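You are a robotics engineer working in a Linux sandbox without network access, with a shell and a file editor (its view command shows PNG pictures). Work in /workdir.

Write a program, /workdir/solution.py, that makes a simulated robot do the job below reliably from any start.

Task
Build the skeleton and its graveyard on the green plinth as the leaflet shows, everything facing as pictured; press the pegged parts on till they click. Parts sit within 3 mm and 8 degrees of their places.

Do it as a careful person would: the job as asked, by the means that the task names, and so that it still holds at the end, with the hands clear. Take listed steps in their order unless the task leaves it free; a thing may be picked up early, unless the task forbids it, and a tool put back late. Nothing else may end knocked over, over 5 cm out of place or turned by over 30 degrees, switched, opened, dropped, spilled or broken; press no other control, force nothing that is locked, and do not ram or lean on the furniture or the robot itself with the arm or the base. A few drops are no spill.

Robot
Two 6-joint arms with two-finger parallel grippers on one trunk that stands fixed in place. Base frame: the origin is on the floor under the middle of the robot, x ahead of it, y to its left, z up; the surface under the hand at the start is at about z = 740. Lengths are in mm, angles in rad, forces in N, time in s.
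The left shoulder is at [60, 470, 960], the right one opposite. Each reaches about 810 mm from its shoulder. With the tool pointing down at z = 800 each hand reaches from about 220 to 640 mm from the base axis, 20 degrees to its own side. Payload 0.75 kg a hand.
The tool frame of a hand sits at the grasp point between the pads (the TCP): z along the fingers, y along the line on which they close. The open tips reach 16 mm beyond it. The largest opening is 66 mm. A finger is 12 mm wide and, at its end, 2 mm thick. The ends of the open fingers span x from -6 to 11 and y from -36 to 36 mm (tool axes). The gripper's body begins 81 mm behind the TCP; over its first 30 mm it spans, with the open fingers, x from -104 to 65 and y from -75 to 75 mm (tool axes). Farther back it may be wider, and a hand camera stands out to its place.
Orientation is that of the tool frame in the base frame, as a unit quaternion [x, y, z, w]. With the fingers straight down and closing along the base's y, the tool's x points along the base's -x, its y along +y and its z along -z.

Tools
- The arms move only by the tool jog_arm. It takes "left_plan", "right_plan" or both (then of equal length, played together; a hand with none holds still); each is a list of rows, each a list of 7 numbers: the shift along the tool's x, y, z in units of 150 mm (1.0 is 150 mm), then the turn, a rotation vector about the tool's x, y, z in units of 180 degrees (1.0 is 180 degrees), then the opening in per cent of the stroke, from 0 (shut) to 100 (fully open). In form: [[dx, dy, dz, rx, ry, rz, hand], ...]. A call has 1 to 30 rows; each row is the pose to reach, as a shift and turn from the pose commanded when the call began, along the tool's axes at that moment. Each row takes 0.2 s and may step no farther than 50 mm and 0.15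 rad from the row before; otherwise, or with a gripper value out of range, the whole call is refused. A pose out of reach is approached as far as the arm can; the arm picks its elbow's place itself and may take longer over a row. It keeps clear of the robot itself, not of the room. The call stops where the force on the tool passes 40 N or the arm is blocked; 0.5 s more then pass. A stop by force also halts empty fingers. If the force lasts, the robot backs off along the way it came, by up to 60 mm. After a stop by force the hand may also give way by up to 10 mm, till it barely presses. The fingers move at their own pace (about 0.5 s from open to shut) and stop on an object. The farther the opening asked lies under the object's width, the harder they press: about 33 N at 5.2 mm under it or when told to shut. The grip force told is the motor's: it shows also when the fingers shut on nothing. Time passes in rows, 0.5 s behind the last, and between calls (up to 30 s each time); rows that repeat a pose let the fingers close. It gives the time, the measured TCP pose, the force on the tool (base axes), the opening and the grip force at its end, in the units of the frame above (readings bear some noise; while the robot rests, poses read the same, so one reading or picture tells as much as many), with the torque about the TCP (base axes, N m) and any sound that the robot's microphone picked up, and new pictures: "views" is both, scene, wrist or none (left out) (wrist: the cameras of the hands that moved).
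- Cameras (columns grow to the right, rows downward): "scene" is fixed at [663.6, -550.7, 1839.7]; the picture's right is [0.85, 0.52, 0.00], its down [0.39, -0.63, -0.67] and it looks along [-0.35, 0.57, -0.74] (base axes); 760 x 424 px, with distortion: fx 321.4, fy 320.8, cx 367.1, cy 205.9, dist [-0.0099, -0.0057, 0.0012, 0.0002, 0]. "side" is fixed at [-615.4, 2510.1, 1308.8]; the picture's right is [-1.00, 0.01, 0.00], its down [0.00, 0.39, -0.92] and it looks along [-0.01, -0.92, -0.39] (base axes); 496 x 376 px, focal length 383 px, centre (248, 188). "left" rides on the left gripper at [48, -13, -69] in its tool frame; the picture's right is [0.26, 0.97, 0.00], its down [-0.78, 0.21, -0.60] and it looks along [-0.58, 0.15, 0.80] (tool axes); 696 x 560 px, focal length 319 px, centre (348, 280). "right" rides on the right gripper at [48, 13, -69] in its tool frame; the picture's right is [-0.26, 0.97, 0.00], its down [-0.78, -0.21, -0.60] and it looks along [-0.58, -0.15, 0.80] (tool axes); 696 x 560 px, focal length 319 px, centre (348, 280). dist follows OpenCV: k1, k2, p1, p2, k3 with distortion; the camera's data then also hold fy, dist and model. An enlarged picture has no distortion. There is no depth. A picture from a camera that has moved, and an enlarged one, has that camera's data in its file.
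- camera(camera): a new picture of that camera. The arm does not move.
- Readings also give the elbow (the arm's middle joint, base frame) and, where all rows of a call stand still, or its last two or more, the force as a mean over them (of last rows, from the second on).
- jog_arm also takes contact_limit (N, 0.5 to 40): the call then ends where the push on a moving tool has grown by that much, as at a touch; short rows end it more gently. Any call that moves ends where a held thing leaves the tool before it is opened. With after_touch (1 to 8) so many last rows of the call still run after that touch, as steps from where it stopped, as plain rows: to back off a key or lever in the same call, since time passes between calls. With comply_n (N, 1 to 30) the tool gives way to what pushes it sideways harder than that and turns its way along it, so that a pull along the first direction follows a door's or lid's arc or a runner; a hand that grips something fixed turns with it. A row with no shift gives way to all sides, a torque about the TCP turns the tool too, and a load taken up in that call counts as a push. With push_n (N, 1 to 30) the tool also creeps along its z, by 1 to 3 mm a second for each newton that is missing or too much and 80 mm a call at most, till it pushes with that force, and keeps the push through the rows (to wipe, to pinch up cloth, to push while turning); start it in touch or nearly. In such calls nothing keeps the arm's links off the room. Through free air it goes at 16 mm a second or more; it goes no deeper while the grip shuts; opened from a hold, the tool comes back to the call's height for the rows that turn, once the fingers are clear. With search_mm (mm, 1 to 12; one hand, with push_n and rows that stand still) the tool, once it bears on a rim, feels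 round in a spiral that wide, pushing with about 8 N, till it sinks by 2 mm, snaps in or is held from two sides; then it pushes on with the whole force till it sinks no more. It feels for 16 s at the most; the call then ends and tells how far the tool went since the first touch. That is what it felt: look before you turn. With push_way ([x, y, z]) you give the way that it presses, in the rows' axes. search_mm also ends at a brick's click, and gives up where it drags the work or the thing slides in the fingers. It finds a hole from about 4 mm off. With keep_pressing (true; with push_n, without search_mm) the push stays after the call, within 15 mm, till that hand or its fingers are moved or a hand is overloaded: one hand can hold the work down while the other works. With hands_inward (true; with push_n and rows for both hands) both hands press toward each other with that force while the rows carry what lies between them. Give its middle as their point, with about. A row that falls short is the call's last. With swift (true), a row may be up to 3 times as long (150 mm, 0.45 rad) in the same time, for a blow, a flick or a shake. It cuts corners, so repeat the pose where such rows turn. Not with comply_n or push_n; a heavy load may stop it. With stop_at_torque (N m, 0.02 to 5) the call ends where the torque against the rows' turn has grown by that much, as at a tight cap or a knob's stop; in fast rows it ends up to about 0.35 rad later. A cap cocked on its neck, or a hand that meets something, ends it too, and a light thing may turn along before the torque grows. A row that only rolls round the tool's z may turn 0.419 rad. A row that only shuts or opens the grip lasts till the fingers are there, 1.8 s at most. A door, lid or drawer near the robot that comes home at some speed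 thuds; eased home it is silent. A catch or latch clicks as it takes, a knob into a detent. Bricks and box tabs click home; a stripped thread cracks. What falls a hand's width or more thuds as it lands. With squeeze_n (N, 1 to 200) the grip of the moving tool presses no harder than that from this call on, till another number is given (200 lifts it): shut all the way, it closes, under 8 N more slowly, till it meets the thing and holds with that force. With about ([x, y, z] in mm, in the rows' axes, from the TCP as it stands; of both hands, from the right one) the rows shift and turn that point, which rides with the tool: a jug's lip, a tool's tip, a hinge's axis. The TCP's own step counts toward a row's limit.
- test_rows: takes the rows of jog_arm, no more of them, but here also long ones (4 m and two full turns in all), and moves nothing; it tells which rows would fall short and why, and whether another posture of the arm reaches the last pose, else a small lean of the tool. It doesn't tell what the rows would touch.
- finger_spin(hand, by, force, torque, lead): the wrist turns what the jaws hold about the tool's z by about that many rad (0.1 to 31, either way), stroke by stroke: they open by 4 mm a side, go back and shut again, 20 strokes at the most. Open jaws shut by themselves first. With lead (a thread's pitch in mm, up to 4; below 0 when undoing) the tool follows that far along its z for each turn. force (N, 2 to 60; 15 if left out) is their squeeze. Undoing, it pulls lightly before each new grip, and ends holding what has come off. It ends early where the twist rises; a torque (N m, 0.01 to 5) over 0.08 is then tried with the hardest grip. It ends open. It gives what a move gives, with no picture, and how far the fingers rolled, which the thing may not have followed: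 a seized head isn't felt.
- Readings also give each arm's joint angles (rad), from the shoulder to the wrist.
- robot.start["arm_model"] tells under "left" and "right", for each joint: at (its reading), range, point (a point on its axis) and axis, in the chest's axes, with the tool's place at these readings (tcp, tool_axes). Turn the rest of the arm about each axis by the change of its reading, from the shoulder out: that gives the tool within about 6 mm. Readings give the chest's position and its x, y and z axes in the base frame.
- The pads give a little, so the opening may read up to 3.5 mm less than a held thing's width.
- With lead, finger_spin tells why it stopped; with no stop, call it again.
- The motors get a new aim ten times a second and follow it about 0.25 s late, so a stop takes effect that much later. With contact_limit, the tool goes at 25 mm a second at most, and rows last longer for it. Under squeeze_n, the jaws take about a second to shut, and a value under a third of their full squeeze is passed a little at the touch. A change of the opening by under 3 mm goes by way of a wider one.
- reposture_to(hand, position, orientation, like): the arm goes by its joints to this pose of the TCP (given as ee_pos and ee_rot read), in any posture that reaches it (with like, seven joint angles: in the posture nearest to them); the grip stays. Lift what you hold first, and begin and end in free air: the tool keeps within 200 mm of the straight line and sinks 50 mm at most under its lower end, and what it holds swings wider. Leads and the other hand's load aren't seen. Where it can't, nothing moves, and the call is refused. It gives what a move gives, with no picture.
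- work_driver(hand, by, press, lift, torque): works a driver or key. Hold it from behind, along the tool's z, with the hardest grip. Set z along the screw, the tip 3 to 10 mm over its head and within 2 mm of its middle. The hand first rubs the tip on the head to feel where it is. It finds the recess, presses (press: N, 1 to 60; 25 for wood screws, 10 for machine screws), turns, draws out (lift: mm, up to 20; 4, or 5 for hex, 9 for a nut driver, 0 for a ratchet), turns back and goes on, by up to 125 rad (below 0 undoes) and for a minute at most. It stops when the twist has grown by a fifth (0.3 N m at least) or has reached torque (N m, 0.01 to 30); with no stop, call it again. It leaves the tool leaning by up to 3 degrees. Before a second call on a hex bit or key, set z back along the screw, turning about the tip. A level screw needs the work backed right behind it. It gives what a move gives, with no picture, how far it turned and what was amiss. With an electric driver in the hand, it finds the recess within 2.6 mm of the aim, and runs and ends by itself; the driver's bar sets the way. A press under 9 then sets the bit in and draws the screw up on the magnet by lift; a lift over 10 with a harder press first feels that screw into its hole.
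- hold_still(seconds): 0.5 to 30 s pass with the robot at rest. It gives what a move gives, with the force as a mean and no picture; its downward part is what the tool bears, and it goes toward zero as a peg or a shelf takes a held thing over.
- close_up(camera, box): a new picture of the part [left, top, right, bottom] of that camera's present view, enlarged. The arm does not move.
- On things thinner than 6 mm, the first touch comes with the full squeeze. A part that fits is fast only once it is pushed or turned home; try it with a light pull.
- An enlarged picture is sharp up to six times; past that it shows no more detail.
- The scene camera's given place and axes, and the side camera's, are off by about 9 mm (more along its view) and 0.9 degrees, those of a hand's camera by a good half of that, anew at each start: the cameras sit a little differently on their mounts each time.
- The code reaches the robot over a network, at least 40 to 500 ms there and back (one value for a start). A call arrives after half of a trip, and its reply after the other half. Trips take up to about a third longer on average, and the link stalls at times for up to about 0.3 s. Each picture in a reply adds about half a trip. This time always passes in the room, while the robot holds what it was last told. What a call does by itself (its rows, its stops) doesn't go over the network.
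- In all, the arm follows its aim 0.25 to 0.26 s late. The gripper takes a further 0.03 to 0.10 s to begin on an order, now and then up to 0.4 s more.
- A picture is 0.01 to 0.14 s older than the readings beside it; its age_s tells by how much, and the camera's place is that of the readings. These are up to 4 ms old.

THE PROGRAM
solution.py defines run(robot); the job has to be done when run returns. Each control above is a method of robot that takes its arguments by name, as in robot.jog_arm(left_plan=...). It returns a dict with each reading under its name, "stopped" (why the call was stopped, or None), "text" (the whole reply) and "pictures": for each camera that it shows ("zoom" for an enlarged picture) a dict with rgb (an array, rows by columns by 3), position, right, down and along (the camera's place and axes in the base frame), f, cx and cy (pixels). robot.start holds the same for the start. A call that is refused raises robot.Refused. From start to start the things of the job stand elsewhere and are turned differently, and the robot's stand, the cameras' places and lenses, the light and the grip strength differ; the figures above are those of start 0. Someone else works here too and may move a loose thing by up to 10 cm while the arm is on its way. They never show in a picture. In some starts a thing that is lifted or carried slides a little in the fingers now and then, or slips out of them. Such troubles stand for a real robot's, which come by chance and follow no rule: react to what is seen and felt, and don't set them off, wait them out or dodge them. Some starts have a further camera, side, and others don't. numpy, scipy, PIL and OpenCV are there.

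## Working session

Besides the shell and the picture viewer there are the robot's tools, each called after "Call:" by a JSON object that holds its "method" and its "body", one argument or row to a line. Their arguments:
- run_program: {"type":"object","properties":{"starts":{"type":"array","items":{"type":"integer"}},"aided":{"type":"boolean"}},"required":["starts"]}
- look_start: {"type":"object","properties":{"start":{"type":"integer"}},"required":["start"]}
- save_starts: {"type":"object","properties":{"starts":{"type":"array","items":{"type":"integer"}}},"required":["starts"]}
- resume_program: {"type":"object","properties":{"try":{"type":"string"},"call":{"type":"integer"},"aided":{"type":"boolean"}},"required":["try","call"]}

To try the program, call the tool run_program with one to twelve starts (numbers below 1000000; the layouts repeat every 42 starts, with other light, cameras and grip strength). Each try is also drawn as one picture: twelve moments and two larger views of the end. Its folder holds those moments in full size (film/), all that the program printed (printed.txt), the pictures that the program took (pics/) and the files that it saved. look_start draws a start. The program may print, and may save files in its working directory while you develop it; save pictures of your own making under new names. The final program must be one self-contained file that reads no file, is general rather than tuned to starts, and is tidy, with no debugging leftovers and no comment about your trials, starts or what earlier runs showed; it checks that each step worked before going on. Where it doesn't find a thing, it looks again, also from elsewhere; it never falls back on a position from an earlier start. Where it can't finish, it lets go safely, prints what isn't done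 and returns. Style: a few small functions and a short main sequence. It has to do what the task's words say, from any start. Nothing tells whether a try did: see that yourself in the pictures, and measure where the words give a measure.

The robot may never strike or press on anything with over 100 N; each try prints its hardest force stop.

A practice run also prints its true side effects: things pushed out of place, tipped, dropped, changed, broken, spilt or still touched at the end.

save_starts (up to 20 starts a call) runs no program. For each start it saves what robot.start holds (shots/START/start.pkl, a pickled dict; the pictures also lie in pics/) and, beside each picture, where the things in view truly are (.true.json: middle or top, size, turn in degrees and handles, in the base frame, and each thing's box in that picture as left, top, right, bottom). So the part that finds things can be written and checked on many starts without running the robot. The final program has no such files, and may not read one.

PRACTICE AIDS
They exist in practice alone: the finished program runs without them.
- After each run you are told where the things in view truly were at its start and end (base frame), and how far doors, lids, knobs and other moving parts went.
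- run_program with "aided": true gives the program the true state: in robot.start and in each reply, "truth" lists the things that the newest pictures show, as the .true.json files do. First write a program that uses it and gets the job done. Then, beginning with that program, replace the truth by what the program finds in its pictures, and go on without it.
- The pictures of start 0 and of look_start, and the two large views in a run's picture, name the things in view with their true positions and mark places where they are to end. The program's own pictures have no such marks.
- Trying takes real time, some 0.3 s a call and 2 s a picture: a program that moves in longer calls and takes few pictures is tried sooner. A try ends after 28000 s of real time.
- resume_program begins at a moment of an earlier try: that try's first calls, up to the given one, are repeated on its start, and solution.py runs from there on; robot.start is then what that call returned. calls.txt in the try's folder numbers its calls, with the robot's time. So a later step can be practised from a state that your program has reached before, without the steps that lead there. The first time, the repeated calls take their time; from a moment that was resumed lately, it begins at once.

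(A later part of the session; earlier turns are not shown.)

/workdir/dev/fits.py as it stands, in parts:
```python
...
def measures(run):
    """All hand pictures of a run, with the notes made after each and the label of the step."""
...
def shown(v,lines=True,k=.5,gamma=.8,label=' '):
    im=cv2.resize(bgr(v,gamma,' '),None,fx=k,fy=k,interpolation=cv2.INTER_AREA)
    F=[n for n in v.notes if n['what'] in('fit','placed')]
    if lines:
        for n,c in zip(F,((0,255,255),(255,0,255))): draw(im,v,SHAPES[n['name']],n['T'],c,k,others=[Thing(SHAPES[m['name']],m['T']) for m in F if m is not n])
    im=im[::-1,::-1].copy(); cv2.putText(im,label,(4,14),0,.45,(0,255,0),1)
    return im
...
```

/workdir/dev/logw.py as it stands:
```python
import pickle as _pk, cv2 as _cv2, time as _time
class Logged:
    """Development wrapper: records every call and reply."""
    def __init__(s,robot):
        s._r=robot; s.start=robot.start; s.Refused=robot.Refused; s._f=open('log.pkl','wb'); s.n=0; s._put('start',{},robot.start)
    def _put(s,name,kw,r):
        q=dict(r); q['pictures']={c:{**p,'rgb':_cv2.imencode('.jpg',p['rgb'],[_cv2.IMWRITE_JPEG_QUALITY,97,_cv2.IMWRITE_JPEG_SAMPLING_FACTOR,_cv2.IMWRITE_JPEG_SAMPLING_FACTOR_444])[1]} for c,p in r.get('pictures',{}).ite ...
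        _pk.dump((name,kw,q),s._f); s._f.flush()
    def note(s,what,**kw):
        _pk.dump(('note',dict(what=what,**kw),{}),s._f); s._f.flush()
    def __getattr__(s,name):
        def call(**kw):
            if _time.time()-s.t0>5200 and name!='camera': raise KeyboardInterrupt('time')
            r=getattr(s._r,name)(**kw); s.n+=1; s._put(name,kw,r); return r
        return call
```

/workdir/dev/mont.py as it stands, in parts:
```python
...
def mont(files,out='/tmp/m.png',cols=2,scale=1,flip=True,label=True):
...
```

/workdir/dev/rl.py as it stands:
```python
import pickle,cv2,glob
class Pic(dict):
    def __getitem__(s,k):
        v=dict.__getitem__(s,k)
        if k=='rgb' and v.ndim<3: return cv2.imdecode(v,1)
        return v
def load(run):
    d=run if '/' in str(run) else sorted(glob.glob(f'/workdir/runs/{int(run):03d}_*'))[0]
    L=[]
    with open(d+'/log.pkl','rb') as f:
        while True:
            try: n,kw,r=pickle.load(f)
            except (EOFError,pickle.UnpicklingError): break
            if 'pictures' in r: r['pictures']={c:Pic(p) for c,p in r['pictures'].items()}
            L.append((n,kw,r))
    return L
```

```bash
cd /workdir; awk '/===== HAT/{p=1} p' runs/041_start179/out.txt | cut -c1-210; echo; grep -B5 -A12 "STOP" runs/041_start168/out.txt | cut -c1-300; echo; grep -B6 -A14 "slipped out" runs/041_start178/out.txt | cut -c1-200
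```

```text
===== HAT call 1037 real 2837
  plan hat right cost 0.63 lean 5.0 5.0 w 26 from [ 525.4 -403.8] goal [331.3   7.3 942.7   0.    0.    0.6]
  locate hat 0.7 6.67 [ 1.1  0.5 -1.  -0.   0.5 -0. ]
  sighted hat 0.69 [-0.2 -0.  -0.8  0.1  0.6  0.1]
  sighted hat 0.73 [-1.2 -0.2 -1.8  0.1  0.4 -0.5]
  width 25.4 26 [ 0.4 -0.  -0.6]
   refused row 29: the arm is stretched; short by 6.0 mm and 4.485 rad; another p
   refused row 29: joint 2 at its end 
   refused row 29: joint 2 at its end 
TROUBLE Trouble('there is no free way for the arm')
  lock right 0.66 1846.42 [ 0.8 -0.4  0.  -0.1  0.4  0.6]
  watch 0.78 340 [ 0.9 -0.2 -0.3] [-2.  -1.2  2.   1.4  1.5  1.8]
  lock left 0.58 4148.48 [ 1.9 -1.5  1.1 -0.3 -0.7 -0.3]
  measure [-2.   0.7 22.4  0.2 -0.7  0.2] dH [ 0.8 -0.5  0.   0.1  0.8  0.1] dB [0.3 1.2 1.1] [-0.7 -0.1  0.8] 0.65 0.81 0.45 0.48 0.68 0.78
    aimed 1 [-0.5 -0.   8.4] 0.56
  measure [-1.  -0.9  7.5 -0.3  0.3 -0.3] dH [-0.9  0.2  0.7 -0.1 -0.2  0. ] dB [-0.3 -0.3  0.1] [-0.2 -0.3 -0.2] 0.65 0.78 0.42 0.43 0.66 0.77
    aimed 3 [0.  0.7 8. ] 0.66
    dip 0 [-0.4 -0.3  4.2]
    dip 4 [ 0.4 -0.   3. ]
  crept [-0.5  0.   1.4 -0.1 -0.1 -0. ]
  measure [ 0.  -0.2  1.  -0.6  0.2 -0.4] dH [ 0.  -0.2 -0.2 -0.  -0.   0.2] dB [ 0.1 -0.2  0.1] [ 0.1 -0.2  0.1] 0.66 0.78 0.41 0.42 0.65 0.76
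    press 2 [-1.  -2.   0.2 -1.1  0.6 -0.5] [2.7 4.8 2.2] 25.2
      | heard: snap
    press 4 [-2.3 -2.5 -1.1 -1.3  0.9 -0.3] [3.3 5.5 8.4] 25.2
    relaxed [-2.4 -2.7 -0.9 -1.4  0.8 -0.5]
  measure [-0.   0.  -1.1 -0.6  0.1  0.2] dH [ 0.4  0.2  0.   0.3  1.1 -0.2] dB [ 2.5 -1.7  0.2] [ 2.8 -1.   0.3] 0.66 0.73 0.40 0.39 0.62 0.78
  lock left 0.57 4096.13 [ 0.8  0.3 -0.6 -0.1 -0.1  2.4]
  check left 0.41 0.63 232.2 1.0 [-1.   0.4 -0.7 -0.3 -0.4 -0.3] far 0.64 230.73 1.0

===== RAVEN call 564 real 1500
  plan raven right cost 3.93 lean 15.0 15.0 w 15 from [ 226.7 -210.9] goal [349.4  60.4 805.   -0.   -0.  -90.4]
  locate raven 0.64 3.27 [ 4.4  1.2  0.9  0.  -0.4  0.3]
  sighted raven 0.49 [-0.2  0.1  0.4  0.  -0.1 -0.2]
  sighted raven 0.52 [-0.4  0.3  0.7 -0.2  0.2 -0. ]
STOP None [ 1.1 -0.9  1.8 -0.1  0.8 -0.2] [0.9 0.7 2.3] right hand out of reach, approached as far as the arm can: row 6 (row 6: the arm would meet the robot's body; short by 3.0 mm and 0.0 rad) | right joints allow a turn about the tool's z of: [0.0, -2.269]
TROUBLE Trouble('the arm could not get there')
  plan raven right cost 5.69 lean 0.0 0.0 w 11 from [ 226.4 -206.4] goal [ 278.  -206.8  740.    -0.    -0.   -90. ]
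  locate raven 0.62 3.9 [-0.6  0.2  0.2  0.1 -0.  -0.1]
  sighted raven 0.51 [-0.1  0.1  0.5  0.2 -0.2 -0.1]
  sighted raven 0.5 [ 0.4  0.1  0.2  0.3 -0.4 -0.1]
  width 11.3 11 [-0.1  0.   0.2]
  set down [-2.1  1.4  1.   0.5  0.3  0. ]
  plan raven right cost 2.84 lean 10.0 10.0 w 15 from [ 278.  -206.8] goal [349.4  60.4 805.   -0.   -0.  -90.4]
  locate raven 0.65 3.17 [-2.5  3.7  1.3 -0.2 -0.3  2.1]
  sighted raven 0.55 [-0.   0.2  1.  -0.2 -0.2 -0.1]
  sighted raven 0.52 [-0.5 -0.1  0.4  0.   0.  -0.1]
  width 13.8 15 [-0.4  0.  -0.2]

found hat [ 584.  -183.4  740.     0.     0.    -0.3]
  plan skull left cost 0.85 lean 0.0 0.0 w 39 from [381.9  77.9] goal [293.6 168.9 740.   -0.   -0.  -90. ]
  locate skull 0.62 5.37 [-0.7 -1.5  0.8 -0.7  0.2  0.1]
  sighted skull 0.58 [ 0.1 -0.5  0.7 -0.7 -0.   0.1]
  sighted skull 0.53 [ 0.3 -0.1  0.4  0.1  0.1 -0.3]
  width 38.8 39 [ 1.3  0.  -0.9]
TROUBLE Trouble('the skull slipped out')
  sight [289.9 159.5] 0.75 5.65 116.67 [ 0.  0. -1.]
found again skull None [296.4 158.6 772.5] [ 0. -0. -1.]
  plan backbone right cost 0.86 lean 0.0 0.0 w 20 from [351.6 -18.7] goal [ 348.4 -147.6  740.     0.     0.     0. ]
  locate backbone 0.8 5.49 [ 1.4 -2.9  0.4  0.3  0.2  1.5]
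  sighted backbone 0.72 [-0.2  0.   0.3  0.3  0.3  0.2]
  sighted backbone 0.63 [-0.1 -0.1  0.2  0.1  0.   0.1]
  width 18.0 20 [-0.2  0.  -2.3]
  set down [-0.   0.9 -0.8  0.2  0.1 -0. ]
  plan plinth right cost 4.15 lean 25.0 25.0 w 46 from [507.3 -21.3] goal [310.   0. 740.   0.   0. -90.]
  locate plinth 0.9 10.74 [ 1.5 -1.6  0.7 -0.1  0.3  0. ]
  sighted plinth 0.89 [ 0.   0.1  0.7 -0.1  0.3 -0. ]
  sighted plinth 0.92 [ 0.5 -0.2  0.5 -0.1 -0.  -0. ]
  width 45.4 46 [-0.7  0.  -0.3]
  low way 8 0.08 1
```

```bash
cd /workdir; for d in runs/041_*; do echo -n "${d##*start}: "; awk '/=====/{s=$2} /heard/{sub(/.*heard: /,""); printf "%s:%s ", substr(s,1,4), $0}' $d/out.txt; echo; done; cd dev; export OMP_NUM_THREADS=1; rm -f /tmp/m.png; cat > fin.py <<'E'
from fits import *
ims=[]
for d in sorted(glob.glob(f'/workdir/runs/{sys.argv[1]}_*')):
    V=measures(d); v=V[-2]
    ims.append(shown(v,False,k=.46,label=d[-3:]))
mont(ims,cols=4,flip=False)
E
python fin.py 041
```

```text
168: PUMP:snap RAVE:snap PELV:snap BACK:snap RIBC:snap SKUL:snap HAT:snap 
169: PUMP:snap RAVE:snap PELV:snap BACK:snap RIBC:snap SKUL:snap HAT:snap 
170: PUMP:snap RAVE:snap PELV:snap BACK:snap RIBC:snap SKUL:snap HAT:snap 
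171: PUMP:snap RAVE:snap PELV:snap BACK:snap RIBC:snap SKUL:snap HAT:snap 
172: PUMP:snap RAVE:snap PELV:snap BACK:snap RIBC:snap SKUL:snap HAT:snap 
173: PUMP:snap RAVE:snap PELV:snap BACK:snap RIBC:snap HAT:snap 
174: PUMP:snap RAVE:snap PELV:snap BACK:snap RIBC:snap SKUL:snap HAT:snap 
175: PUMP:snap RAVE:snap PELV:snap BACK:snap RIBC:snap HAT:snap 
176: PUMP:snap RAVE:snap PELV:snap BACK:snap RIBC:snap SKUL:snap HAT:snap 
178: PUMP:snap RAVE:snap PELV:snap BACK:snap RIBC:snap SKUL:snap HAT:snap 
179: PUMP:snap RAVE:snap PELV:snap BACK:snap RIBC:snap SKUL:snap HAT:snap 
180: PUMP:snap RAVE:snap PELV:snap BACK:snap RIBC:snap SKUL:snap HAT:snap 
```

View /tmp/m.png

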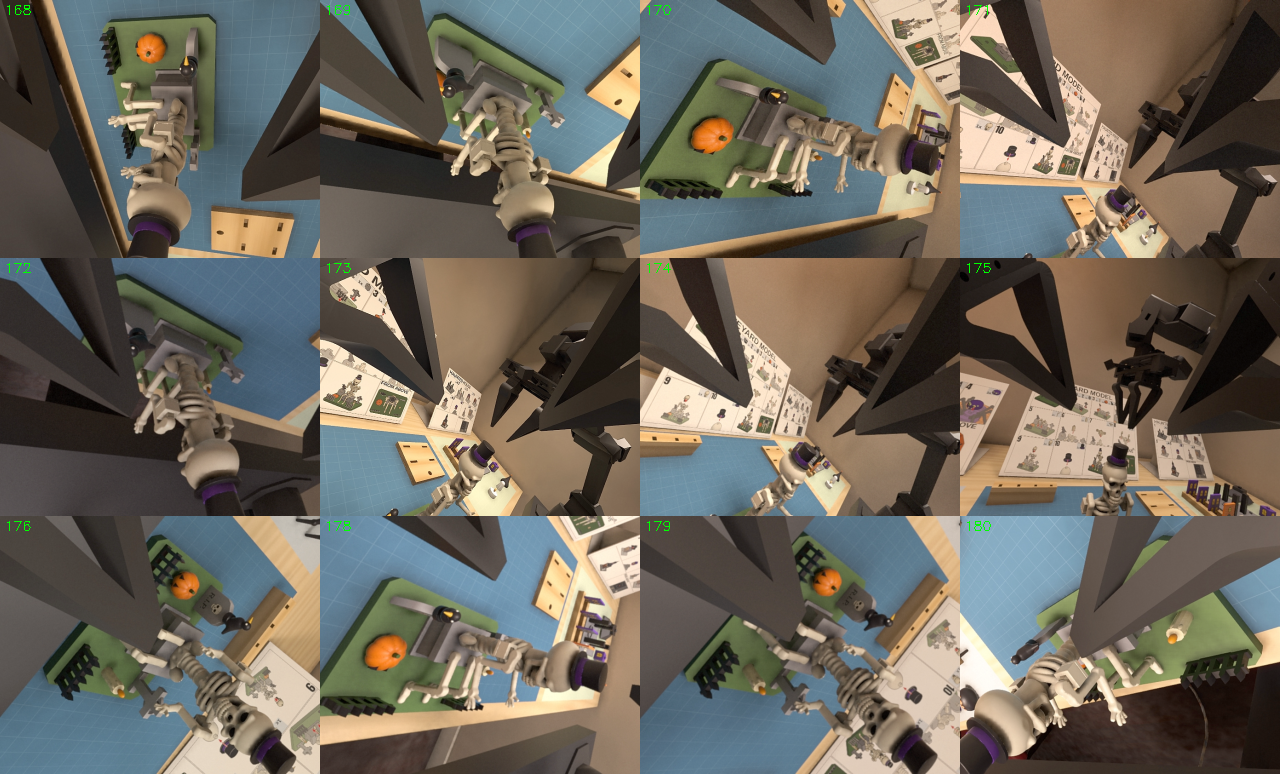

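```bash
cd /workdir; for s in 173 175; do awk '/===== SKULL/{p=1} /===== HAT/{p=0} p' runs/041_start$s/out.txt | cut -c1-200; done; cd dev; python - <<'E'
from rl import load
for s in (173,175):
    L=load(f'/workdir/runs/041_start{s}'); step=''
    for n,kw,r in L:
        if n=='note' and kw['what']=='state': step=kw['label']
        if 'heard' in r.get('text',''): print(s,step,n,[l for l in r['text'].split('\n') if 'heard' in l])
E
cd ..; for d in runs/040_* runs/039_*; do echo -n "${d##*start}: "; grep -c "heard: snap" $d/out.txt; done | tr '\n' ' '
```

```text
===== SKULL call 1071 real 3035
  plan skull left cost 3.41 lean 10.0 10.0 w 39 from [579.3 160.1] goal [329.1  -2.7 883.3  -0.   -0.  -90.2]
  locate skull 0.78 4.53 [ 1.8  0.4  1.6 -0.4  0.1  0.7]
  sighted skull 0.73 [ 0.  -0.3  1.4 -0.3  0.2 -0.1]
  sighted skull 0.7 [-0.  -0.2  0.7  0.1  0.   0. ]
  width 38.6 39 [-0.  -0.  -1.9]
  lock left 0.68 2402.45 [ 1.3  0.8  0.8 -0.1  0.2  0.1]
  watch 0.11 210 [-0.2  0.9 -0.3] [ 0.4 -0.7  1.5  1.4  1.5 -0.3]
  lock right 0.63 3092.27 [-0.9  0.7 -0.5 -0.  -0.4 -0.2]
  measure [-0.6 -2.  24.7 -0.2  0.3  0.5] dH [ 0.3 -0.  -0.5 -0.1  0.1 -0.4] dB [ 0.1  0.5 -0. ] [-0.   0.1  0.2] 0.67 0.77 0.58 0.66 0.60 0.65
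    aimed 1 [0.  0.5 8.5] 0.43
  measure [-0.1 -0.1  7.9 -0.  -0.2  0.4] dH [ 0.6  0.1  0.5  0.2  0.  -0.1] dB [ 0.  -0.   0.1] [-0.   0.3  0.2] 0.64 0.76 0.56 0.67 0.63 0.65
    aimed 0 [-0.1 -0.1  7.9] 0.35
    dip 0 [-0.2 -1.2  7.3]
    dip 4 [ 0.3 -0.8  7.2]
    dip 6 [ 0.8 -0.8  7. ]
    dip 8 [ 1.1 -0.7  6.9]
  measure [ 0.6 -0.9  6.5  0.2 -0.4  0.4] dH [-0.1  0.4  0.2 -0.1 -0.2  0. ] dB [0.  0.2 0.2] [ 0.1  0.2 -0.2] 0.63 0.76 0.56 0.67 0.62 0.65
    aimed 4 [-0.2  0.  12.8] 0.81
  measure [-0.   0.6 12.7  0.4 -0.5  0.1] dH [ 0.1 -0.1  0.1 -0.  -0.2 -0. ] dB [-0.  -0.4 -0.1] [-0.  -0.2  0.2] 0.67 0.79 0.57 0.69 0.63 0.63
    aimed 1 [ 0.8  0.7 12.9] 0.36
    dip 0 [-1.5 -0.2  0.8]
  measure [-0.4  1.  -0.1 -0.4  0.4  0.3] dH [ 0.2  0.4 -0.  -0.   0.1 -0.2] dB [-1.  -1.2  0.3] [-0.4 -1.1  0. ] 0.66 0.78 0.53 0.67 0.58 0.65
    press 2 [-0.   1.4 -0.1 -0.5  0.6  0.2] [-7.4 13.1  0.2] 38.6
    press 4 [ 0.1  2.7 -0.5 -0.1  0.7  0.1] [ 1.7 -4.3 12.2] 38.6
    press 6 [ 0.1  3.1 -0.5  0.   0.7  0.1] [-3.2  4.1 11.9] 38.6
    press 8 [ 0.2  3.6 -0.4  0.4  0.8  0.1] [-3.7  2.6 13.4] 38.6
    press 11 [ 0.7  5.1 -0.5  1.   0.9  0.1] [-7.   8.6 15.3] 38.6
    relaxed [ 1.3  5.5 -0.5  1.1  0.9 -0. ]
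    swung 0.46 0.49 [ 1.6  0.1  1.1 -1.1  2.4  0.2]
  measure [-0.2  2.5  0.2 -0.   0.8  0.1] dH [-0.1 -0.   0.2 -0.3  1.9  0.2] dB [ 1.5  1.4 -0.6] [ 0.1  1.6 -0.5] 0.60 0.71 0.52 0.67 0.46 0.57
  lock right 0.62 2848.34 [ 0.7 -0.3  0.4  0.4 -0.5 -0.2]
  check right 0.62 0.55 271.71 1.13 [ 2.3  1.8  1.  -0.9 -0.1  1.7] far 0.59 262.23 1.25
===== SKULL call 1045 real 3322
  plan skull right cost 0.0 lean 0.0 0.0 w 39 from [ 348.6 -169.1] goal [330.3  -3.7 883.3  -0.   -0.  -90.2]
  locate skull 0.67 5.55 [-1.   0.5  1.3 -0.  -0.4  0.2]
  sighted skull 0.64 [ 0.1 -0.4  1.2 -0.1 -0.3 -0.1]
  sighted skull 0.61 [-0.2  0.1  0.9  0.1 -0.  -0.2]
  width 38.9 39 [0.4 0.  0.9]
  lock right 0.69 2078.65 [-0.8  0.8  0.1  0.3 -0.2  0.1]
  watch 0.36 270 [-0.2 -0.9 -0.3] [-0.3 -0.8  1.4 -1.3  1.6  0.6]
  lock left 0.61 3797.57 [ 0.8 -0.3  1.  -0.3  0.1  0.2]
    swung 0.48 0.49 [-3.   0.1  0.9 -0.8 -0.2 -0.8]
  measure [ 0.8 -1.  25.3 -0.7 -0.2 -0.1] dH [-0.   0.7 -0.7 -0.1  0.4 -0.2] dB [ 0.1  0.5 -0.1] [-0.2  0.1 -0.1] 0.67 0.70 0.49 0.62 0.48 0.52
    aimed 0 [-0.2  0.3  9.3] 0.14
  measure [ 0.5 -0.1  8.9 -0.3 -0.3  0.4] dH [ 0.4 -0.5  0.3  0.2  0.1 -0.4] dB [-0.1 -0.   0.2] [-0.  -0.1 -0.2] 0.64 0.70 0.47 0.58 0.51 0.53
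    aimed 1 [ 0.1  0.3 10.7] 0.54
    dip 0 [-0.9  0.8  5.6]
    dip 4 [0.  0.8 1.3]
  crept [0.  0.3 1.1 0.  0.  0. ]
    swung 0.49 0.49 [-2.7  0.3  0.6 -0.5  0.2 -0.2]
  measure [-0.3  1.3  0.3 -0.7 -0.4  0.3] dH [ 0.2  0.  -0.1 -0.2  0.   0. ] dB [-0.  -0.5 -0. ] [ 0.2 -0.3  0.1] 0.63 0.70 0.43 0.58 0.49 0.52
    press 2 [-0.4  1.3  0.4 -0.7 -0.4  0.4] [-0.4 -0.7  4.2] 38.9
    press 4 [-0.5  1.6  0.3 -0.6 -0.4  0.4] [-2.6 -3.5  7. ] 38.9
    press 6 [-0.3  1.6  0.5 -0.8 -0.3  0.3] [-1.2 -2.9 10.3] 38.9
    press 8 [-0.4  1.7  0.4 -0.9 -0.2  0.3] [ 3.1  3.9 15.8] 38.9
    press 11 [-0.2  2.2  0.3 -1.3  0.1 -0.1] [ 1.8  2.7 16.3] 38.9
    press 14 [ 0.4  2.5  0.4 -1.4  0.4 -0.2] [-1.3 -4.  19.4] 38.9
    press 17 [ 0.4  2.3  0.4 -1.6  0.7 -0.3] [ 2.3  3.1 23.1] 38.9
    relaxed [ 0.4  1.9  0.5 -1.6  0.7 -0.3]
    swung 0.48 0.48 [-2.6  1.2  0.6 -0.  -0.2 -0.1]
  measure [-0.   1.5  0.3 -1.   0.2 -0.1] dH [-0.4 -0.   0.1  0.1 -0.3  0.1] dB [0.2 0.7 0. ] [ 0.1  0.5 -0.3] 0.62 0.69 0.45 0.60 0.48 0.52
  lock left 0.59 3501.07 [-0.3 -0.1  0.6 -0.1 -0.2  0.4]
  check left 0.58 0.47 246.38 1.01 [-2.5  1.7  1.3 -0.9 -0.2  0.6] far 0.51 238.73 1.61
173 pumpkin jog_arm ['heard: snap']
173 raven jog_arm ['heard: snap']
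173 pelvis jog_arm ['heard: snap']
173 backbone jog_arm ['heard: snap']
173 ribcage jog_arm ['heard: snap']
173 hat jog_arm ['heard: snap']
175 pumpkin jog_arm ['heard: snap']
175 raven jog_arm ['heard: snap']
175 pelvis jog_arm ['heard: snap']
175 backbone jog_arm ['heard: snap']
175 ribcage jog_arm ['heard: snap']
175 hat jog_arm ['heard: snap']
132: 7 135: 7 141: 7 145: 7 154: 7 155: 6 157: 7 159: 6 161: 7 163: 7 166: 7 167: 6 115: 7 72: 7 75: 7 76: 7 77: 5 78: 7 79: 5 80: 5 81: 7 82: 4 83: 7 99: 7 
```

```bash
cd /workdir; cat > /tmp/sn.awk <<'E'
/=====/{ if (peg && !got) print run, s, "NOSNAP", hist; s=$2; peg=(s ~ /PUMP|RAVE|PELV|BACK|RIBC|SKULL|HAT/); got=0; hist=""; pend=0 }
/heard: snap/{got=1; pend=1; next}
pend && /dip|press|measure|crept|aimed|relaxed/{print run, s, "snap>", $1, ($1=="dip"||$1=="press")?$2:"", "| prev:", substr(prev,1,60); pend=0}
/dip|press|measure/{prev=$0; gsub(/ +/," ",prev); hist=substr(prev,1,50)}
END{ if (peg && !got) print run, s, "NOSNAP", hist}
E
for d in runs/039_* runs/040_* runs/041_*; do awk -v run=${d##*/} -f /tmp/sn.awk $d/out.txt; done > /tmp/sn.txt; grep NOSNAP /tmp/sn.txt; grep -v NOSNAP /tmp/sn.txt | awk '{print $4,$5}' | sort | uniq -c; grep -v NOSNAP /tmp/sn.txt | grep -v "snap> \(dip\|press\)"; grep SKULL /tmp/sn.txt | grep -v NOSNAP
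```

```text
039_start115 GRAVESTONE NOSNAP  measure [-0.2 0.1 0.2 -0.2 -1.2 0.7] dH [ 0.1 -0.
039_start72 GRAVESTONE NOSNAP  measure [-0.1 -0.2 1.2 -0.1 -0.6 0.3] dH [-0.3 -0
039_start75 GRAVESTONE NOSNAP  measure [-0.2 -0.3 -0.1 0.1 0.1 -0.1] dH [-0.8 -0
039_start76 GRAVESTONE NOSNAP  measure [-0.4 0.4 -0.4 -0.5 -0.8 0.3] dH [ 0. -0.
039_start77 GRAVESTONE NOSNAP  measure [ 0.1 0. 1.1 2.8 -0.2 1.6] dH [-0.2 -0. -
039_start77 SKULL NOSNAP  File "solution.py", line 1790, in measure
039_start78 GRAVESTONE NOSNAP  measure [-0.4 0.2 -0.3 0. -0.7 0.1] dH [-0.5 -0.3
039_start79 GRAVESTONE NOSNAP  measure [ 0.2 0.1 0. 0.8 -1.5 0.8] dH [-0.6 -0.1 
039_start80 GRAVESTONE NOSNAP  measure [-0.4 0.2 1.2 0.9 -0.6 0.5] dH [-0.1 -0. 
039_start80 RAVEN NOSNAP  measure [-0.1 0.2 0.2 -0. -0.2 0.2] dH [-0.1 -0.1
039_start80 SKULL NOSNAP  measure [-0.4 0.2 0.6 -0.6 0.9 -0.1] dH [-0.1 0.1
039_start81 GRAVESTONE NOSNAP  measure [ 0.3 0.3 0.3 2.3 -0.8 1.4] dH [-0.5 -0. 
039_start82 GRAVESTONE NOSNAP  measure [0. 0. 0.9 0.5 0. 0.2] dH [-0.2 0.2 0.4 -
039_start82 BACKBONE NOSNAP  measure [-0.6 0.6 0.9 1.9 1. -0. ] dH [ 0.5 0.1 -
039_start83 GRAVESTONE NOSNAP  measure [-0.4 0.8 0.1 0.1 0.1 0.4] dH [-0.5 0.2 0
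039_start99 GRAVESTONE NOSNAP  measure [-0.4 0.7 -0.6 0.1 -1. 0.3] dH [-0.4 0. 0
040_start132 GRAVESTONE NOSNAP  measure [ 0.1 0. 0.2 -0.7 -1. 0.1] dH [-0.5 -0.1 
040_start135 GRAVESTONE NOSNAP  measure [-0.3 -0.1 1. 0.4 -1. 0.6] dH [-0.1 -0.3 
040_start141 GRAVESTONE NOSNAP  measure [-0.4 0.4 1.3 0.3 -0.7 0.2] dH [-0.1 -0.2
040_start145 GRAVESTONE NOSNAP  measure [ 0. -0.5 0.4 1.1 -2.1 1. ] dH [-0.4 -0.5
040_start154 GRAVESTONE NOSNAP  measure [ 0.2 -0.4 0. 0. -0.6 0.3] dH [ 0.1 -0.1 
040_start155 GRAVESTONE NOSNAP  measure [-0.3 0.2 1.1 -0.2 -0.2 -0.1] dH [ 0.4 -0
040_start155 HAT NOSNAP  measure [ 0.4 -0.1 -1.3 0.8 -0.7 0.3] dH [ 0.7 0.
040_start157 GRAVESTONE NOSNAP  measure [-0. 0. 1.1 0.6 -0.9 0.4] dH [-0.2 0.1 0.
040_start159 GRAVESTONE NOSNAP  measure [-0.2 0.3 -0.4 -0.6 -1.2 0.3] dH [-0. -0.
040_start159 PUMPKIN NOSNAP  measure [-0.2 -0.4 -0.5 -1.3 1. -1.1] dH [ 0.2 -0
040_start161 GRAVESTONE NOSNAP  measure [-0.4 0.3 0.8 -0. -1.2 0.2] dH [-0.2 -0.1
040_start163 GRAVESTONE NOSNAP  measure [ 0.3 -0.4 -0.4 0.2 -0.3 0.3] dH [-0.2 -0
040_start166 GRAVESTONE NOSNAP  measure [ 0.3 -0.1 0. 0.1 -0.9 0.3] dH [-0.2 0.1 
040_start167 GRAVESTONE NOSNAP  measure [ 0.1 0.2 -0.7 0.2 -0.6 0.3] dH [-0.2 -0.
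040_start167 SKULL NOSNAP  measure [ 0.2 1.8 -0.1 -0.3 1.3 -1.1] dH [-0.2 0.
041_start168 GRAVESTONE NOSNAP  measure [ 0.4 -0.6 -0.2 0.2 -0.9 0.3] dH [-0.1 0.
041_start169 GRAVESTONE NOSNAP  measure [-0.1 0.1 -0.3 -0.4 -1.1 0.3] dH [-0.6 0.
041_start170 GRAVESTONE NOSNAP  measure [ 0.5 0.2 -0.5 0.4 -0.5 0.6] dH [-0.3 0.2
041_start171 GRAVESTONE NOSNAP  measure [ 0.5 -0.7 -0. -0.8 -1.8 0.4] dH [-0.5 -0
041_start172 GRAVESTONE NOSNAP  measure [ 0.3 -0.1 -0.2 -0.4 -0.6 0.1] dH [-0.7 -
041_start173 GRAVESTONE NOSNAP  measure [-0.2 0.6 -0.7 0.5 -0.5 0.3] dH [-0.5 0. 
041_start173 SKULL NOSNAP  measure [-0.2 2.5 0.2 -0. 0.8 0.1] dH [-0.1 -0. 0
041_start174 GRAVESTONE NOSNAP  measure [ 0.1 0. -0.5 -0.1 -1.2 0.3] dH [-0.3 -0.
041_start175 GRAVESTONE NOSNAP  measure [ 0.3 -0.5 -0.3 -0.1 -0.8 -0.1] dH [-0.7 
041_start175 SKULL NOSNAP  measure [-0. 1.5 0.3 -1. 0.2 -0.1] dH [-0.4 -0. 0
041_start176 GRAVESTONE NOSNAP  measure [ 0.3 -0.1 -0.4 -0.5 -1. 0.3] dH [-0.2 -0
041_start178 GRAVESTONE NOSNAP  measure [-0. 1. -0.7 0.3 -0.8 0.7] dH [ 0.2 -0.3 
041_start179 GRAVESTONE NOSNAP  measure [ 0.2 0.2 -0.3 -0.5 -0.4 -0. ] dH [ 0.1 -
041_start180 GRAVESTONE NOSNAP  measure [ 0.4 0.1 -0.2 0.8 -1.1 1.2] dH [-0.3 -0.
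      1 aimed |
      1 crept |
      6 dip 4
      1 dip 6
      2 dip 8
     31 measure |
    121 press 2
     62 press 4
      1 press 6
     12 relaxed |
039_start115 HAT snap> measure  | prev:  measure [-0. -0.1 3.7 -0.3 -0.4 -0.2] dH [ 0.6 -0.2 -0.1 0.
039_start72 RIBCAGE snap> measure  | prev:  measure [ 0.3 0.4 1.7 -0. -0.7 -0.2] dH [ 0.3 0. 0.5 -0. 0.
039_start72 SKULL snap> measure  | prev:  measure [-0.1 0.6 0.7 -0.7 0.6 0. ] dH [-0.3 0.2 0.2 -0.1 -
039_start75 PUMPKIN snap> measure  | prev:  measure [ 0.7 -0.2 1.8 -0.1 -0.7 0.2] dH [ 0.4 0. 0.1 0.1 0
039_start76 SKULL snap> measure  | prev:  measure [ 0.3 -0.7 6.8 -0.4 0.3 -0.1] dH [ 0.1 0.1 -0.3 -0.
039_start77 RIBCAGE snap> measure  | prev:  measure [-0.3 -0.4 2.3 0.3 0.5 -0.3] dH [ 0. 0.2 0.2 0. -0.
039_start78 PELVIS snap> measure  | prev:  measure [-0. 0.4 4.7 0.5 0.2 -0.1] dH [-0.3 -0. 0.1 -0.2 -0
039_start79 RAVEN snap> measure  | prev:  measure [ 1. -0.2 1.6 -0.3 -1.1 0.1] dH [-0.2 0.4 0.5 -0.4 
039_start81 PUMPKIN snap> measure  | prev:  measure [ 0.7 -0.2 4.6 -0.1 -0.2 0.3] dH [-0. 0.1 -0.4 0.2 
039_start81 BACKBONE snap> measure  | prev:  measure [ 0.1 0.4 2. -1.4 3.8 -0.3] dH [ 0.1 0. -0.5 0.3 0.
039_start82 PUMPKIN snap> measure  | prev:  measure [ 0.5 -0.3 3.8 -0.1 -0.3 0.2] dH [-0.1 -0.2 0.3 0.2
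040_start132 PUMPKIN snap> measure  | prev:  measure [ 0.9 -0.3 1.2 -0.5 -0.4 -0.3] dH [ 0.1 -0.4 0.1 0.
040_start132 RAVEN snap> measure  | prev:  measure [ 0.8 -0.3 1.6 -0.3 -0.6 -0.1] dH [-0.3 0.1 -0.1 -0
040_start132 BACKBONE snap> measure  | prev:  measure [ 0.1 -0.2 0.5 -0.3 -1. 0.3] dH [0.1 0. 0.1 0. 0. 0
040_start132 SKULL snap> measure  | prev:  measure [-0.1 0.5 1.9 -0.5 0.8 0.2] dH [-0. -0.1 0.3 0. 0. 
040_start135 RAVEN snap> measure  | prev:  measure [ 0.7 -0. 0.6 -1. -1.2 0.5] dH [ 0.1 -0. -0.1 0.3 0
040_start154 PUMPKIN snap> measure  | prev:  measure [ 0.6 -0.2 1.4 -0.3 -0.2 -0.2] dH [ 0. -0.1 -0.2 0.
040_start154 RAVEN snap> measure  | prev:  measure [-0.5 0. 2. 0.1 -0.9 -0.9] dH [-0.6 -0.4 -0.1 0.1 -
040_start155 RAVEN snap> measure  | prev:  measure [-1. -0.4 2.5 -0.6 0.2 0.1] dH [ 0.5 0.3 -0.6 0.3 -
040_start155 RIBCAGE snap> measure  | prev:  measure [-0.2 -0.2 1.4 -0.1 0.5 -0. ] dH [-0.6 0.7 0.1 -0.2
040_start157 RAVEN snap> measure  | prev:  measure [-0.2 0.3 1.4 0.1 -0. -0.1] dH [-0.4 0.1 0.5 -0.1 -
040_start157 SKULL snap> measure  | prev:  measure [ 0. 1.1 3.4 -0.2 -0.5 -0.4] dH [ 0.1 -0.2 0.1 0.1 
040_start159 RAVEN snap> measure  | prev:  measure [ 0.6 -0.3 2.1 -0.5 -0.3 0.1] dH [-0.1 -0.4 0.2 -0.
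040_start163 PUMPKIN snap> measure  | prev:  measure [ 0.9 -0.8 2.9 -0.6 -0.6 -0.3] dH [-0.4 0.3 0.2 -0.
040_start163 SKULL snap> aimed  | prev:  measure [ 0.5 1.4 1.6 -0.3 -0.3 0.6] dH [-1.7 -0.5 2.6 0.3 
040_start166 RAVEN snap> measure  | prev:  measure [-0.3 0.6 3.2 0.5 0.9 0. ] dH [-0.3 -0.2 0.2 -0. 0.
040_start166 BACKBONE snap> measure  | prev:  measure [-0.4 0.2 3.8 0.8 0.2 0.1] dH [-0.1 -0. 0.1 0.1 -0.
040_start166 RIBCAGE snap> measure  | prev:  measure [ 0.8 -1.1 2.6 -0.3 -0.8 -0.1] dH [ 0.6 -0.2 -0.3 0
040_start167 RAVEN snap> measure  | prev:  measure [ 0.4 -0.3 1.1 -0.5 -0.4 -0.1] dH [ 0.5 -0.2 -0.4 -
040_start167 BACKBONE snap> measure  | prev:  measure [-0.4 0.4 0.5 1.6 0.5 -0.1] dH [ 0.1 -0.2 -0.1 0. -
041_start168 RAVEN snap> relaxed  | prev:  measure [ 0.7 -0.5 1.1 -0.9 -1. -0.2] dH [-0.3 -0. 0.1 0.2 
041_start168 SKULL snap> relaxed  | prev:  measure [-0.2 0.8 0.9 -0.2 0.6 -0.1] dH [ 0.1 0.1 0.1 -0.1 
041_start169 RAVEN snap> relaxed  | prev:  measure [-0.7 -0.3 2.6 -1. -0.4 0.4] dH [ 0.5 -0.3 -0.5 0.6
041_start169 RIBCAGE snap> measure  | prev:  dip 6 [-0.6 -0.3 1.1]
041_start173 HAT snap> relaxed  | prev:  measure [-0.4 -0. -0.3 -0. -0.1 -0.1] dH [-0.2 0.1 -0.1 -0.
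041_start174 PUMPKIN snap> relaxed  | prev:  measure [ 0.8 -0.3 4.4 -0.7 -0.5 -0.3] dH [-0.1 0.1 0.2 0.1
041_start174 SKULL snap> relaxed  | prev:  measure [0.1 1.3 1.6 0.4 1.2 1.7] dH [-0.2 0.4 -0.7 -1.3 -0
041_start175 RAVEN snap> measure  | prev:  dip 6 [1.1 0.1 0.5]
041_start175 PELVIS snap> relaxed  | prev:  measure [-0.4 -0.3 1.2 0.2 -0.3 -0.2] dH [-0. 0.2 -0.4 0.1 
041_start175 RIBCAGE snap> relaxed  | prev:  measure [-0.3 -0.4 2.3 -0.2 0.2 -0. ] dH [-0.1 -0.5 -0.3 0.
041_start176 PUMPKIN snap> relaxed  | prev:  measure [ 0.4 -0.8 3.2 -0.2 0.2 -0.1] dH [ 0.2 -0. -0.6 0.2
041_start176 BACKBONE snap> relaxed  | prev:  measure [-0.4 -0.4 0.7 -0.1 0.7 -0.1] dH [ 0.2 0.2 0. -0.1 
041_start176 RIBCAGE snap> relaxed  | prev:  measure [ 0.4 -0.2 2.8 -0.2 -0.4 -0. ] dH [-0.1 0. -0.3 -0.
041_start179 SKULL snap> relaxed  | prev:  measure [-0.6 0.8 2. -0.5 0.6 0.5] dH [-0.1 0.1 0.1 0.2 -0.
041_start180 HAT snap> crept  | prev:  dip 6 [-0.9 0.3 -0.2]
039_start115 SKULL snap> press 4 | prev:  press 2 [-0.2 1. 1. -0.6 -0.9 -0.3] [-4.7 -5.5 -1.1] 38.1
039_start72 SKULL snap> measure  | prev:  measure [-0.1 0.6 0.7 -0.7 0.6 0. ] dH [-0.3 0.2 0.2 -0.1 -
039_start75 SKULL snap> press 2 | prev:  measure [ 0.2 0.7 1.1 -0.8 -1. -0. ] dH [-0. 0.2 0. -0.1 -0
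039_start76 SKULL snap> measure  | prev:  measure [ 0.3 -0.7 6.8 -0.4 0.3 -0.1] dH [ 0.1 0.1 -0.3 -0.
039_start78 SKULL snap> press 4 | prev:  press 2 [ 0.1 0.7 0.9 -0.3 0.7 0.3] [-0.9 4.7 0.2] 38.7
039_start81 SKULL snap> press 2 | prev:  measure [-0.2 0.4 2.2 -0.5 0.4 0.2] dH [ 0.1 0.2 0.1 -0.1 0
039_start83 SKULL snap> press 4 | prev:  press 2 [-1.7 0.8 1.4 -0.3 1.1 0.6] [-3.2 4. -1.2] 38.9
039_start99 SKULL snap> press 4 | prev:  press 2 [-1.3 -0.2 0.6 -0.6 0.8 -0.5] [ 0.7 -0.4 1.6] 38.8
040_start132 SKULL snap> measure  | prev:  measure [-0.1 0.5 1.9 -0.5 0.8 0.2] dH [-0. -0.1 0.3 0. 0. 
040_start135 SKULL snap> press 2 | prev:  measure [-0.4 0.8 1. -0.5 0.1 0.2] dH [-0.1 0.2 0.7 0.2 0.1
040_start141 SKULL snap> press 2 | prev:  measure [-0.2 0.8 3.6 -0.4 0. 0.2] dH [ 0. 0.2 0.2 0. -0.2 
040_start145 SKULL snap> press 4 | prev:  press 2 [-0.1 1.1 0.8 -0.5 -0.5 -0.1] [3.1 0.9 3. ] 38.8
040_start154 SKULL snap> press 2 | prev:  measure [-0.4 0.9 1.4 -0.2 -0. 0.1] dH [-0.3 0. 0.4 -0.2 0.
040_start155 SKULL snap> press 4 | prev:  press 2 [ 0.4 0.1 0.6 -0.8 -0.8 -0.1] [2.4 3.1 3.8] 38.7
040_start157 SKULL snap> measure  | prev:  measure [ 0. 1.1 3.4 -0.2 -0.5 -0.4] dH [ 0.1 -0.2 0.1 0.1 
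040_start159 SKULL snap> press 2 | prev:  measure [ 0.1 1. 2.1 -0.3 -0.5 -0.4] dH [-0.1 -0. 0.3 -0.2 
040_start161 SKULL snap> press 2 | prev:  measure [-0.1 0.9 1.3 -0.7 0.3 0.2] dH [ 0.2 0.1 0.1 0. -0.
040_start163 SKULL snap> aimed  | prev:  measure [ 0.5 1.4 1.6 -0.3 -0.3 0.6] dH [-1.7 -0.5 2.6 0.3 
040_start166 SKULL snap> press 2 | prev:  measure [ 0.2 0.5 1.3 -0.5 -0.7 -0.2] dH [ 0.1 0.2 -0.1 0. 
041_start168 SKULL snap> relaxed  | prev:  measure [-0.2 0.8 0.9 -0.2 0.6 -0.1] dH [ 0.1 0.1 0.1 -0.1 
041_start169 SKULL snap> press 2 | prev:  measure [-0.2 0.6 4.2 -0. 0.4 0.1] dH [-0.7 -0.6 -0.6 0.1 0
041_start170 SKULL snap> press 2 | prev:  measure [ 0.2 0.4 1. -0.2 -0.4 0. ] dH [-0.5 -0.1 0.2 0.1 0
041_start171 SKULL snap> press 4 | prev:  press 2 [ 0.8 2.1 1.1 -0.2 0.2 0.5] [ 0.9 -1.3 3.9] 38.8
041_start172 SKULL snap> press 2 | prev:  measure [-0.3 0.5 3.1 -0.5 0.7 -0.1] dH [-0.3 -0.7 -0.1 0.2
041_start174 SKULL snap> relaxed  | prev:  measure [0.1 1.3 1.6 0.4 1.2 1.7] dH [-0.2 0.4 -0.7 -1.3 -0
041_start176 SKULL snap> dip 8 | prev:  dip 6 [-0.9 0.2 6.1]
041_start178 SKULL snap> press 4 | prev:  press 2 [-1.6 1.4 3.1 -0.2 0.6 0.3] [0. 0.3 1.2] 38.8
041_start179 SKULL snap> relaxed  | prev:  measure [-0.6 0.8 2. -0.5 0.6 0.5] dH [-0.1 0.1 0.1 0.2 -0.
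041_start180 SKULL snap> press 2 | prev:  measure [ 0.2 0.5 1. -0.4 -0.6 0.1] dH [-0.3 0.1 -0.1 -0.1 
```

```bash
cd /workdir; ls; ls src dev old; wc -l src/*.py; cat dev/build.sh; cp -r src old/src8
```

```text
dev
old
pics
runs
shots
solution.py
src
start0
dev:
_e.py
again.py
base.py
build.sh
bundle.py
cal0.pkl
calls.py
common.py
endt.py
eps.py
f1.py
f2.py
f3.py
f4.py
f5.py
f6.py
f7.py
f8.py
fin.py
fit2.py
fitm.py
fits.py
g2.py
gather.py
lay.py
lib.py
lint.py
logw.py
m1.py
m10.py
m11.py
m11a.py
m2.py
m3.py
m4.py
m5.py
m6.py
m7.py
m8.py
m9.py
mont.py
ov.py
parts.py
parts0.pkl
parts1.pkl
rect.py
rl.py
s2.py
show.py
sub.py
t1.py
t10.py
t11.py
t12.py
t13.py
t14.py
t15.py
t16.py
t17.py
t18.py
t19.py
t2.py
t20.py
t21.py
t22.py
t23.py
t24.py
t25.py
t26.py
t27.py
t28.py
t29.py
t3.py
t30.py
t31.py
t32.py
t33.py
t34.py
t35.py
t36.py
t37.py
t38.py
t39.py
t4.py
t40.py
t41.py
t42.py
t43.py
t44.py
t45.py
t46.py
t47.py
t48.py
t49.py
t5.py
t50.py
t51.py
t52.py
t53.py
t54.py
t6.py
t60.py
t61.py
t62.py
t63.py
t64.py
t7.py
t8.py
t9.py
tr.py
v1.py
vis.py
z1.py

old:
src1
src2
src3
src4
src5
src6
src7

src:
a_geo.py
b_models.py
c_vision.py
d_arm.py
e_survey.py
f_plan.py
g_find.py
h_hands.py
i_main.py
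y_dev.py
   264 src/a_geo.py
   106 src/b_models.py
   157 src/c_vision.py
   358 src/d_arm.py
   100 src/e_survey.py
   226 src/f_plan.py
   237 src/g_find.py
   433 src/h_hands.py
   118 src/i_main.py
    14 src/y_dev.py
  2013 total
#!/bin/bash
# usage: build.sh main.py [run label]
cd /workdir; cat src/[a-y]_*.py dev/logw.py dev/common.py $1 > solution.py
if [ -n "$2" ]; then (cd dev; python - $2 $3 <<'P' >> ../solution.py
import sys,pickle,base64
from rl import load
st=[kw for n,kw,r in load(sys.argv[1]) if n=='note' and kw['what']=='state' and (kw['label']==sys.argv[2] or str(kw['n'])==sys.argv[2])][-1]
print('resume at call',st['n'],file=sys.stderr)
print("N0=%d"%st["n"])
print("import base64\nSTATE=_pk.loads(base64.b64decode(%r))"%base64.b64encode(pickle.dumps(st['state'])))
P
); fi
python -m py_compile solution.py && rm -rf __pycache__ && wc -l solution.py
```

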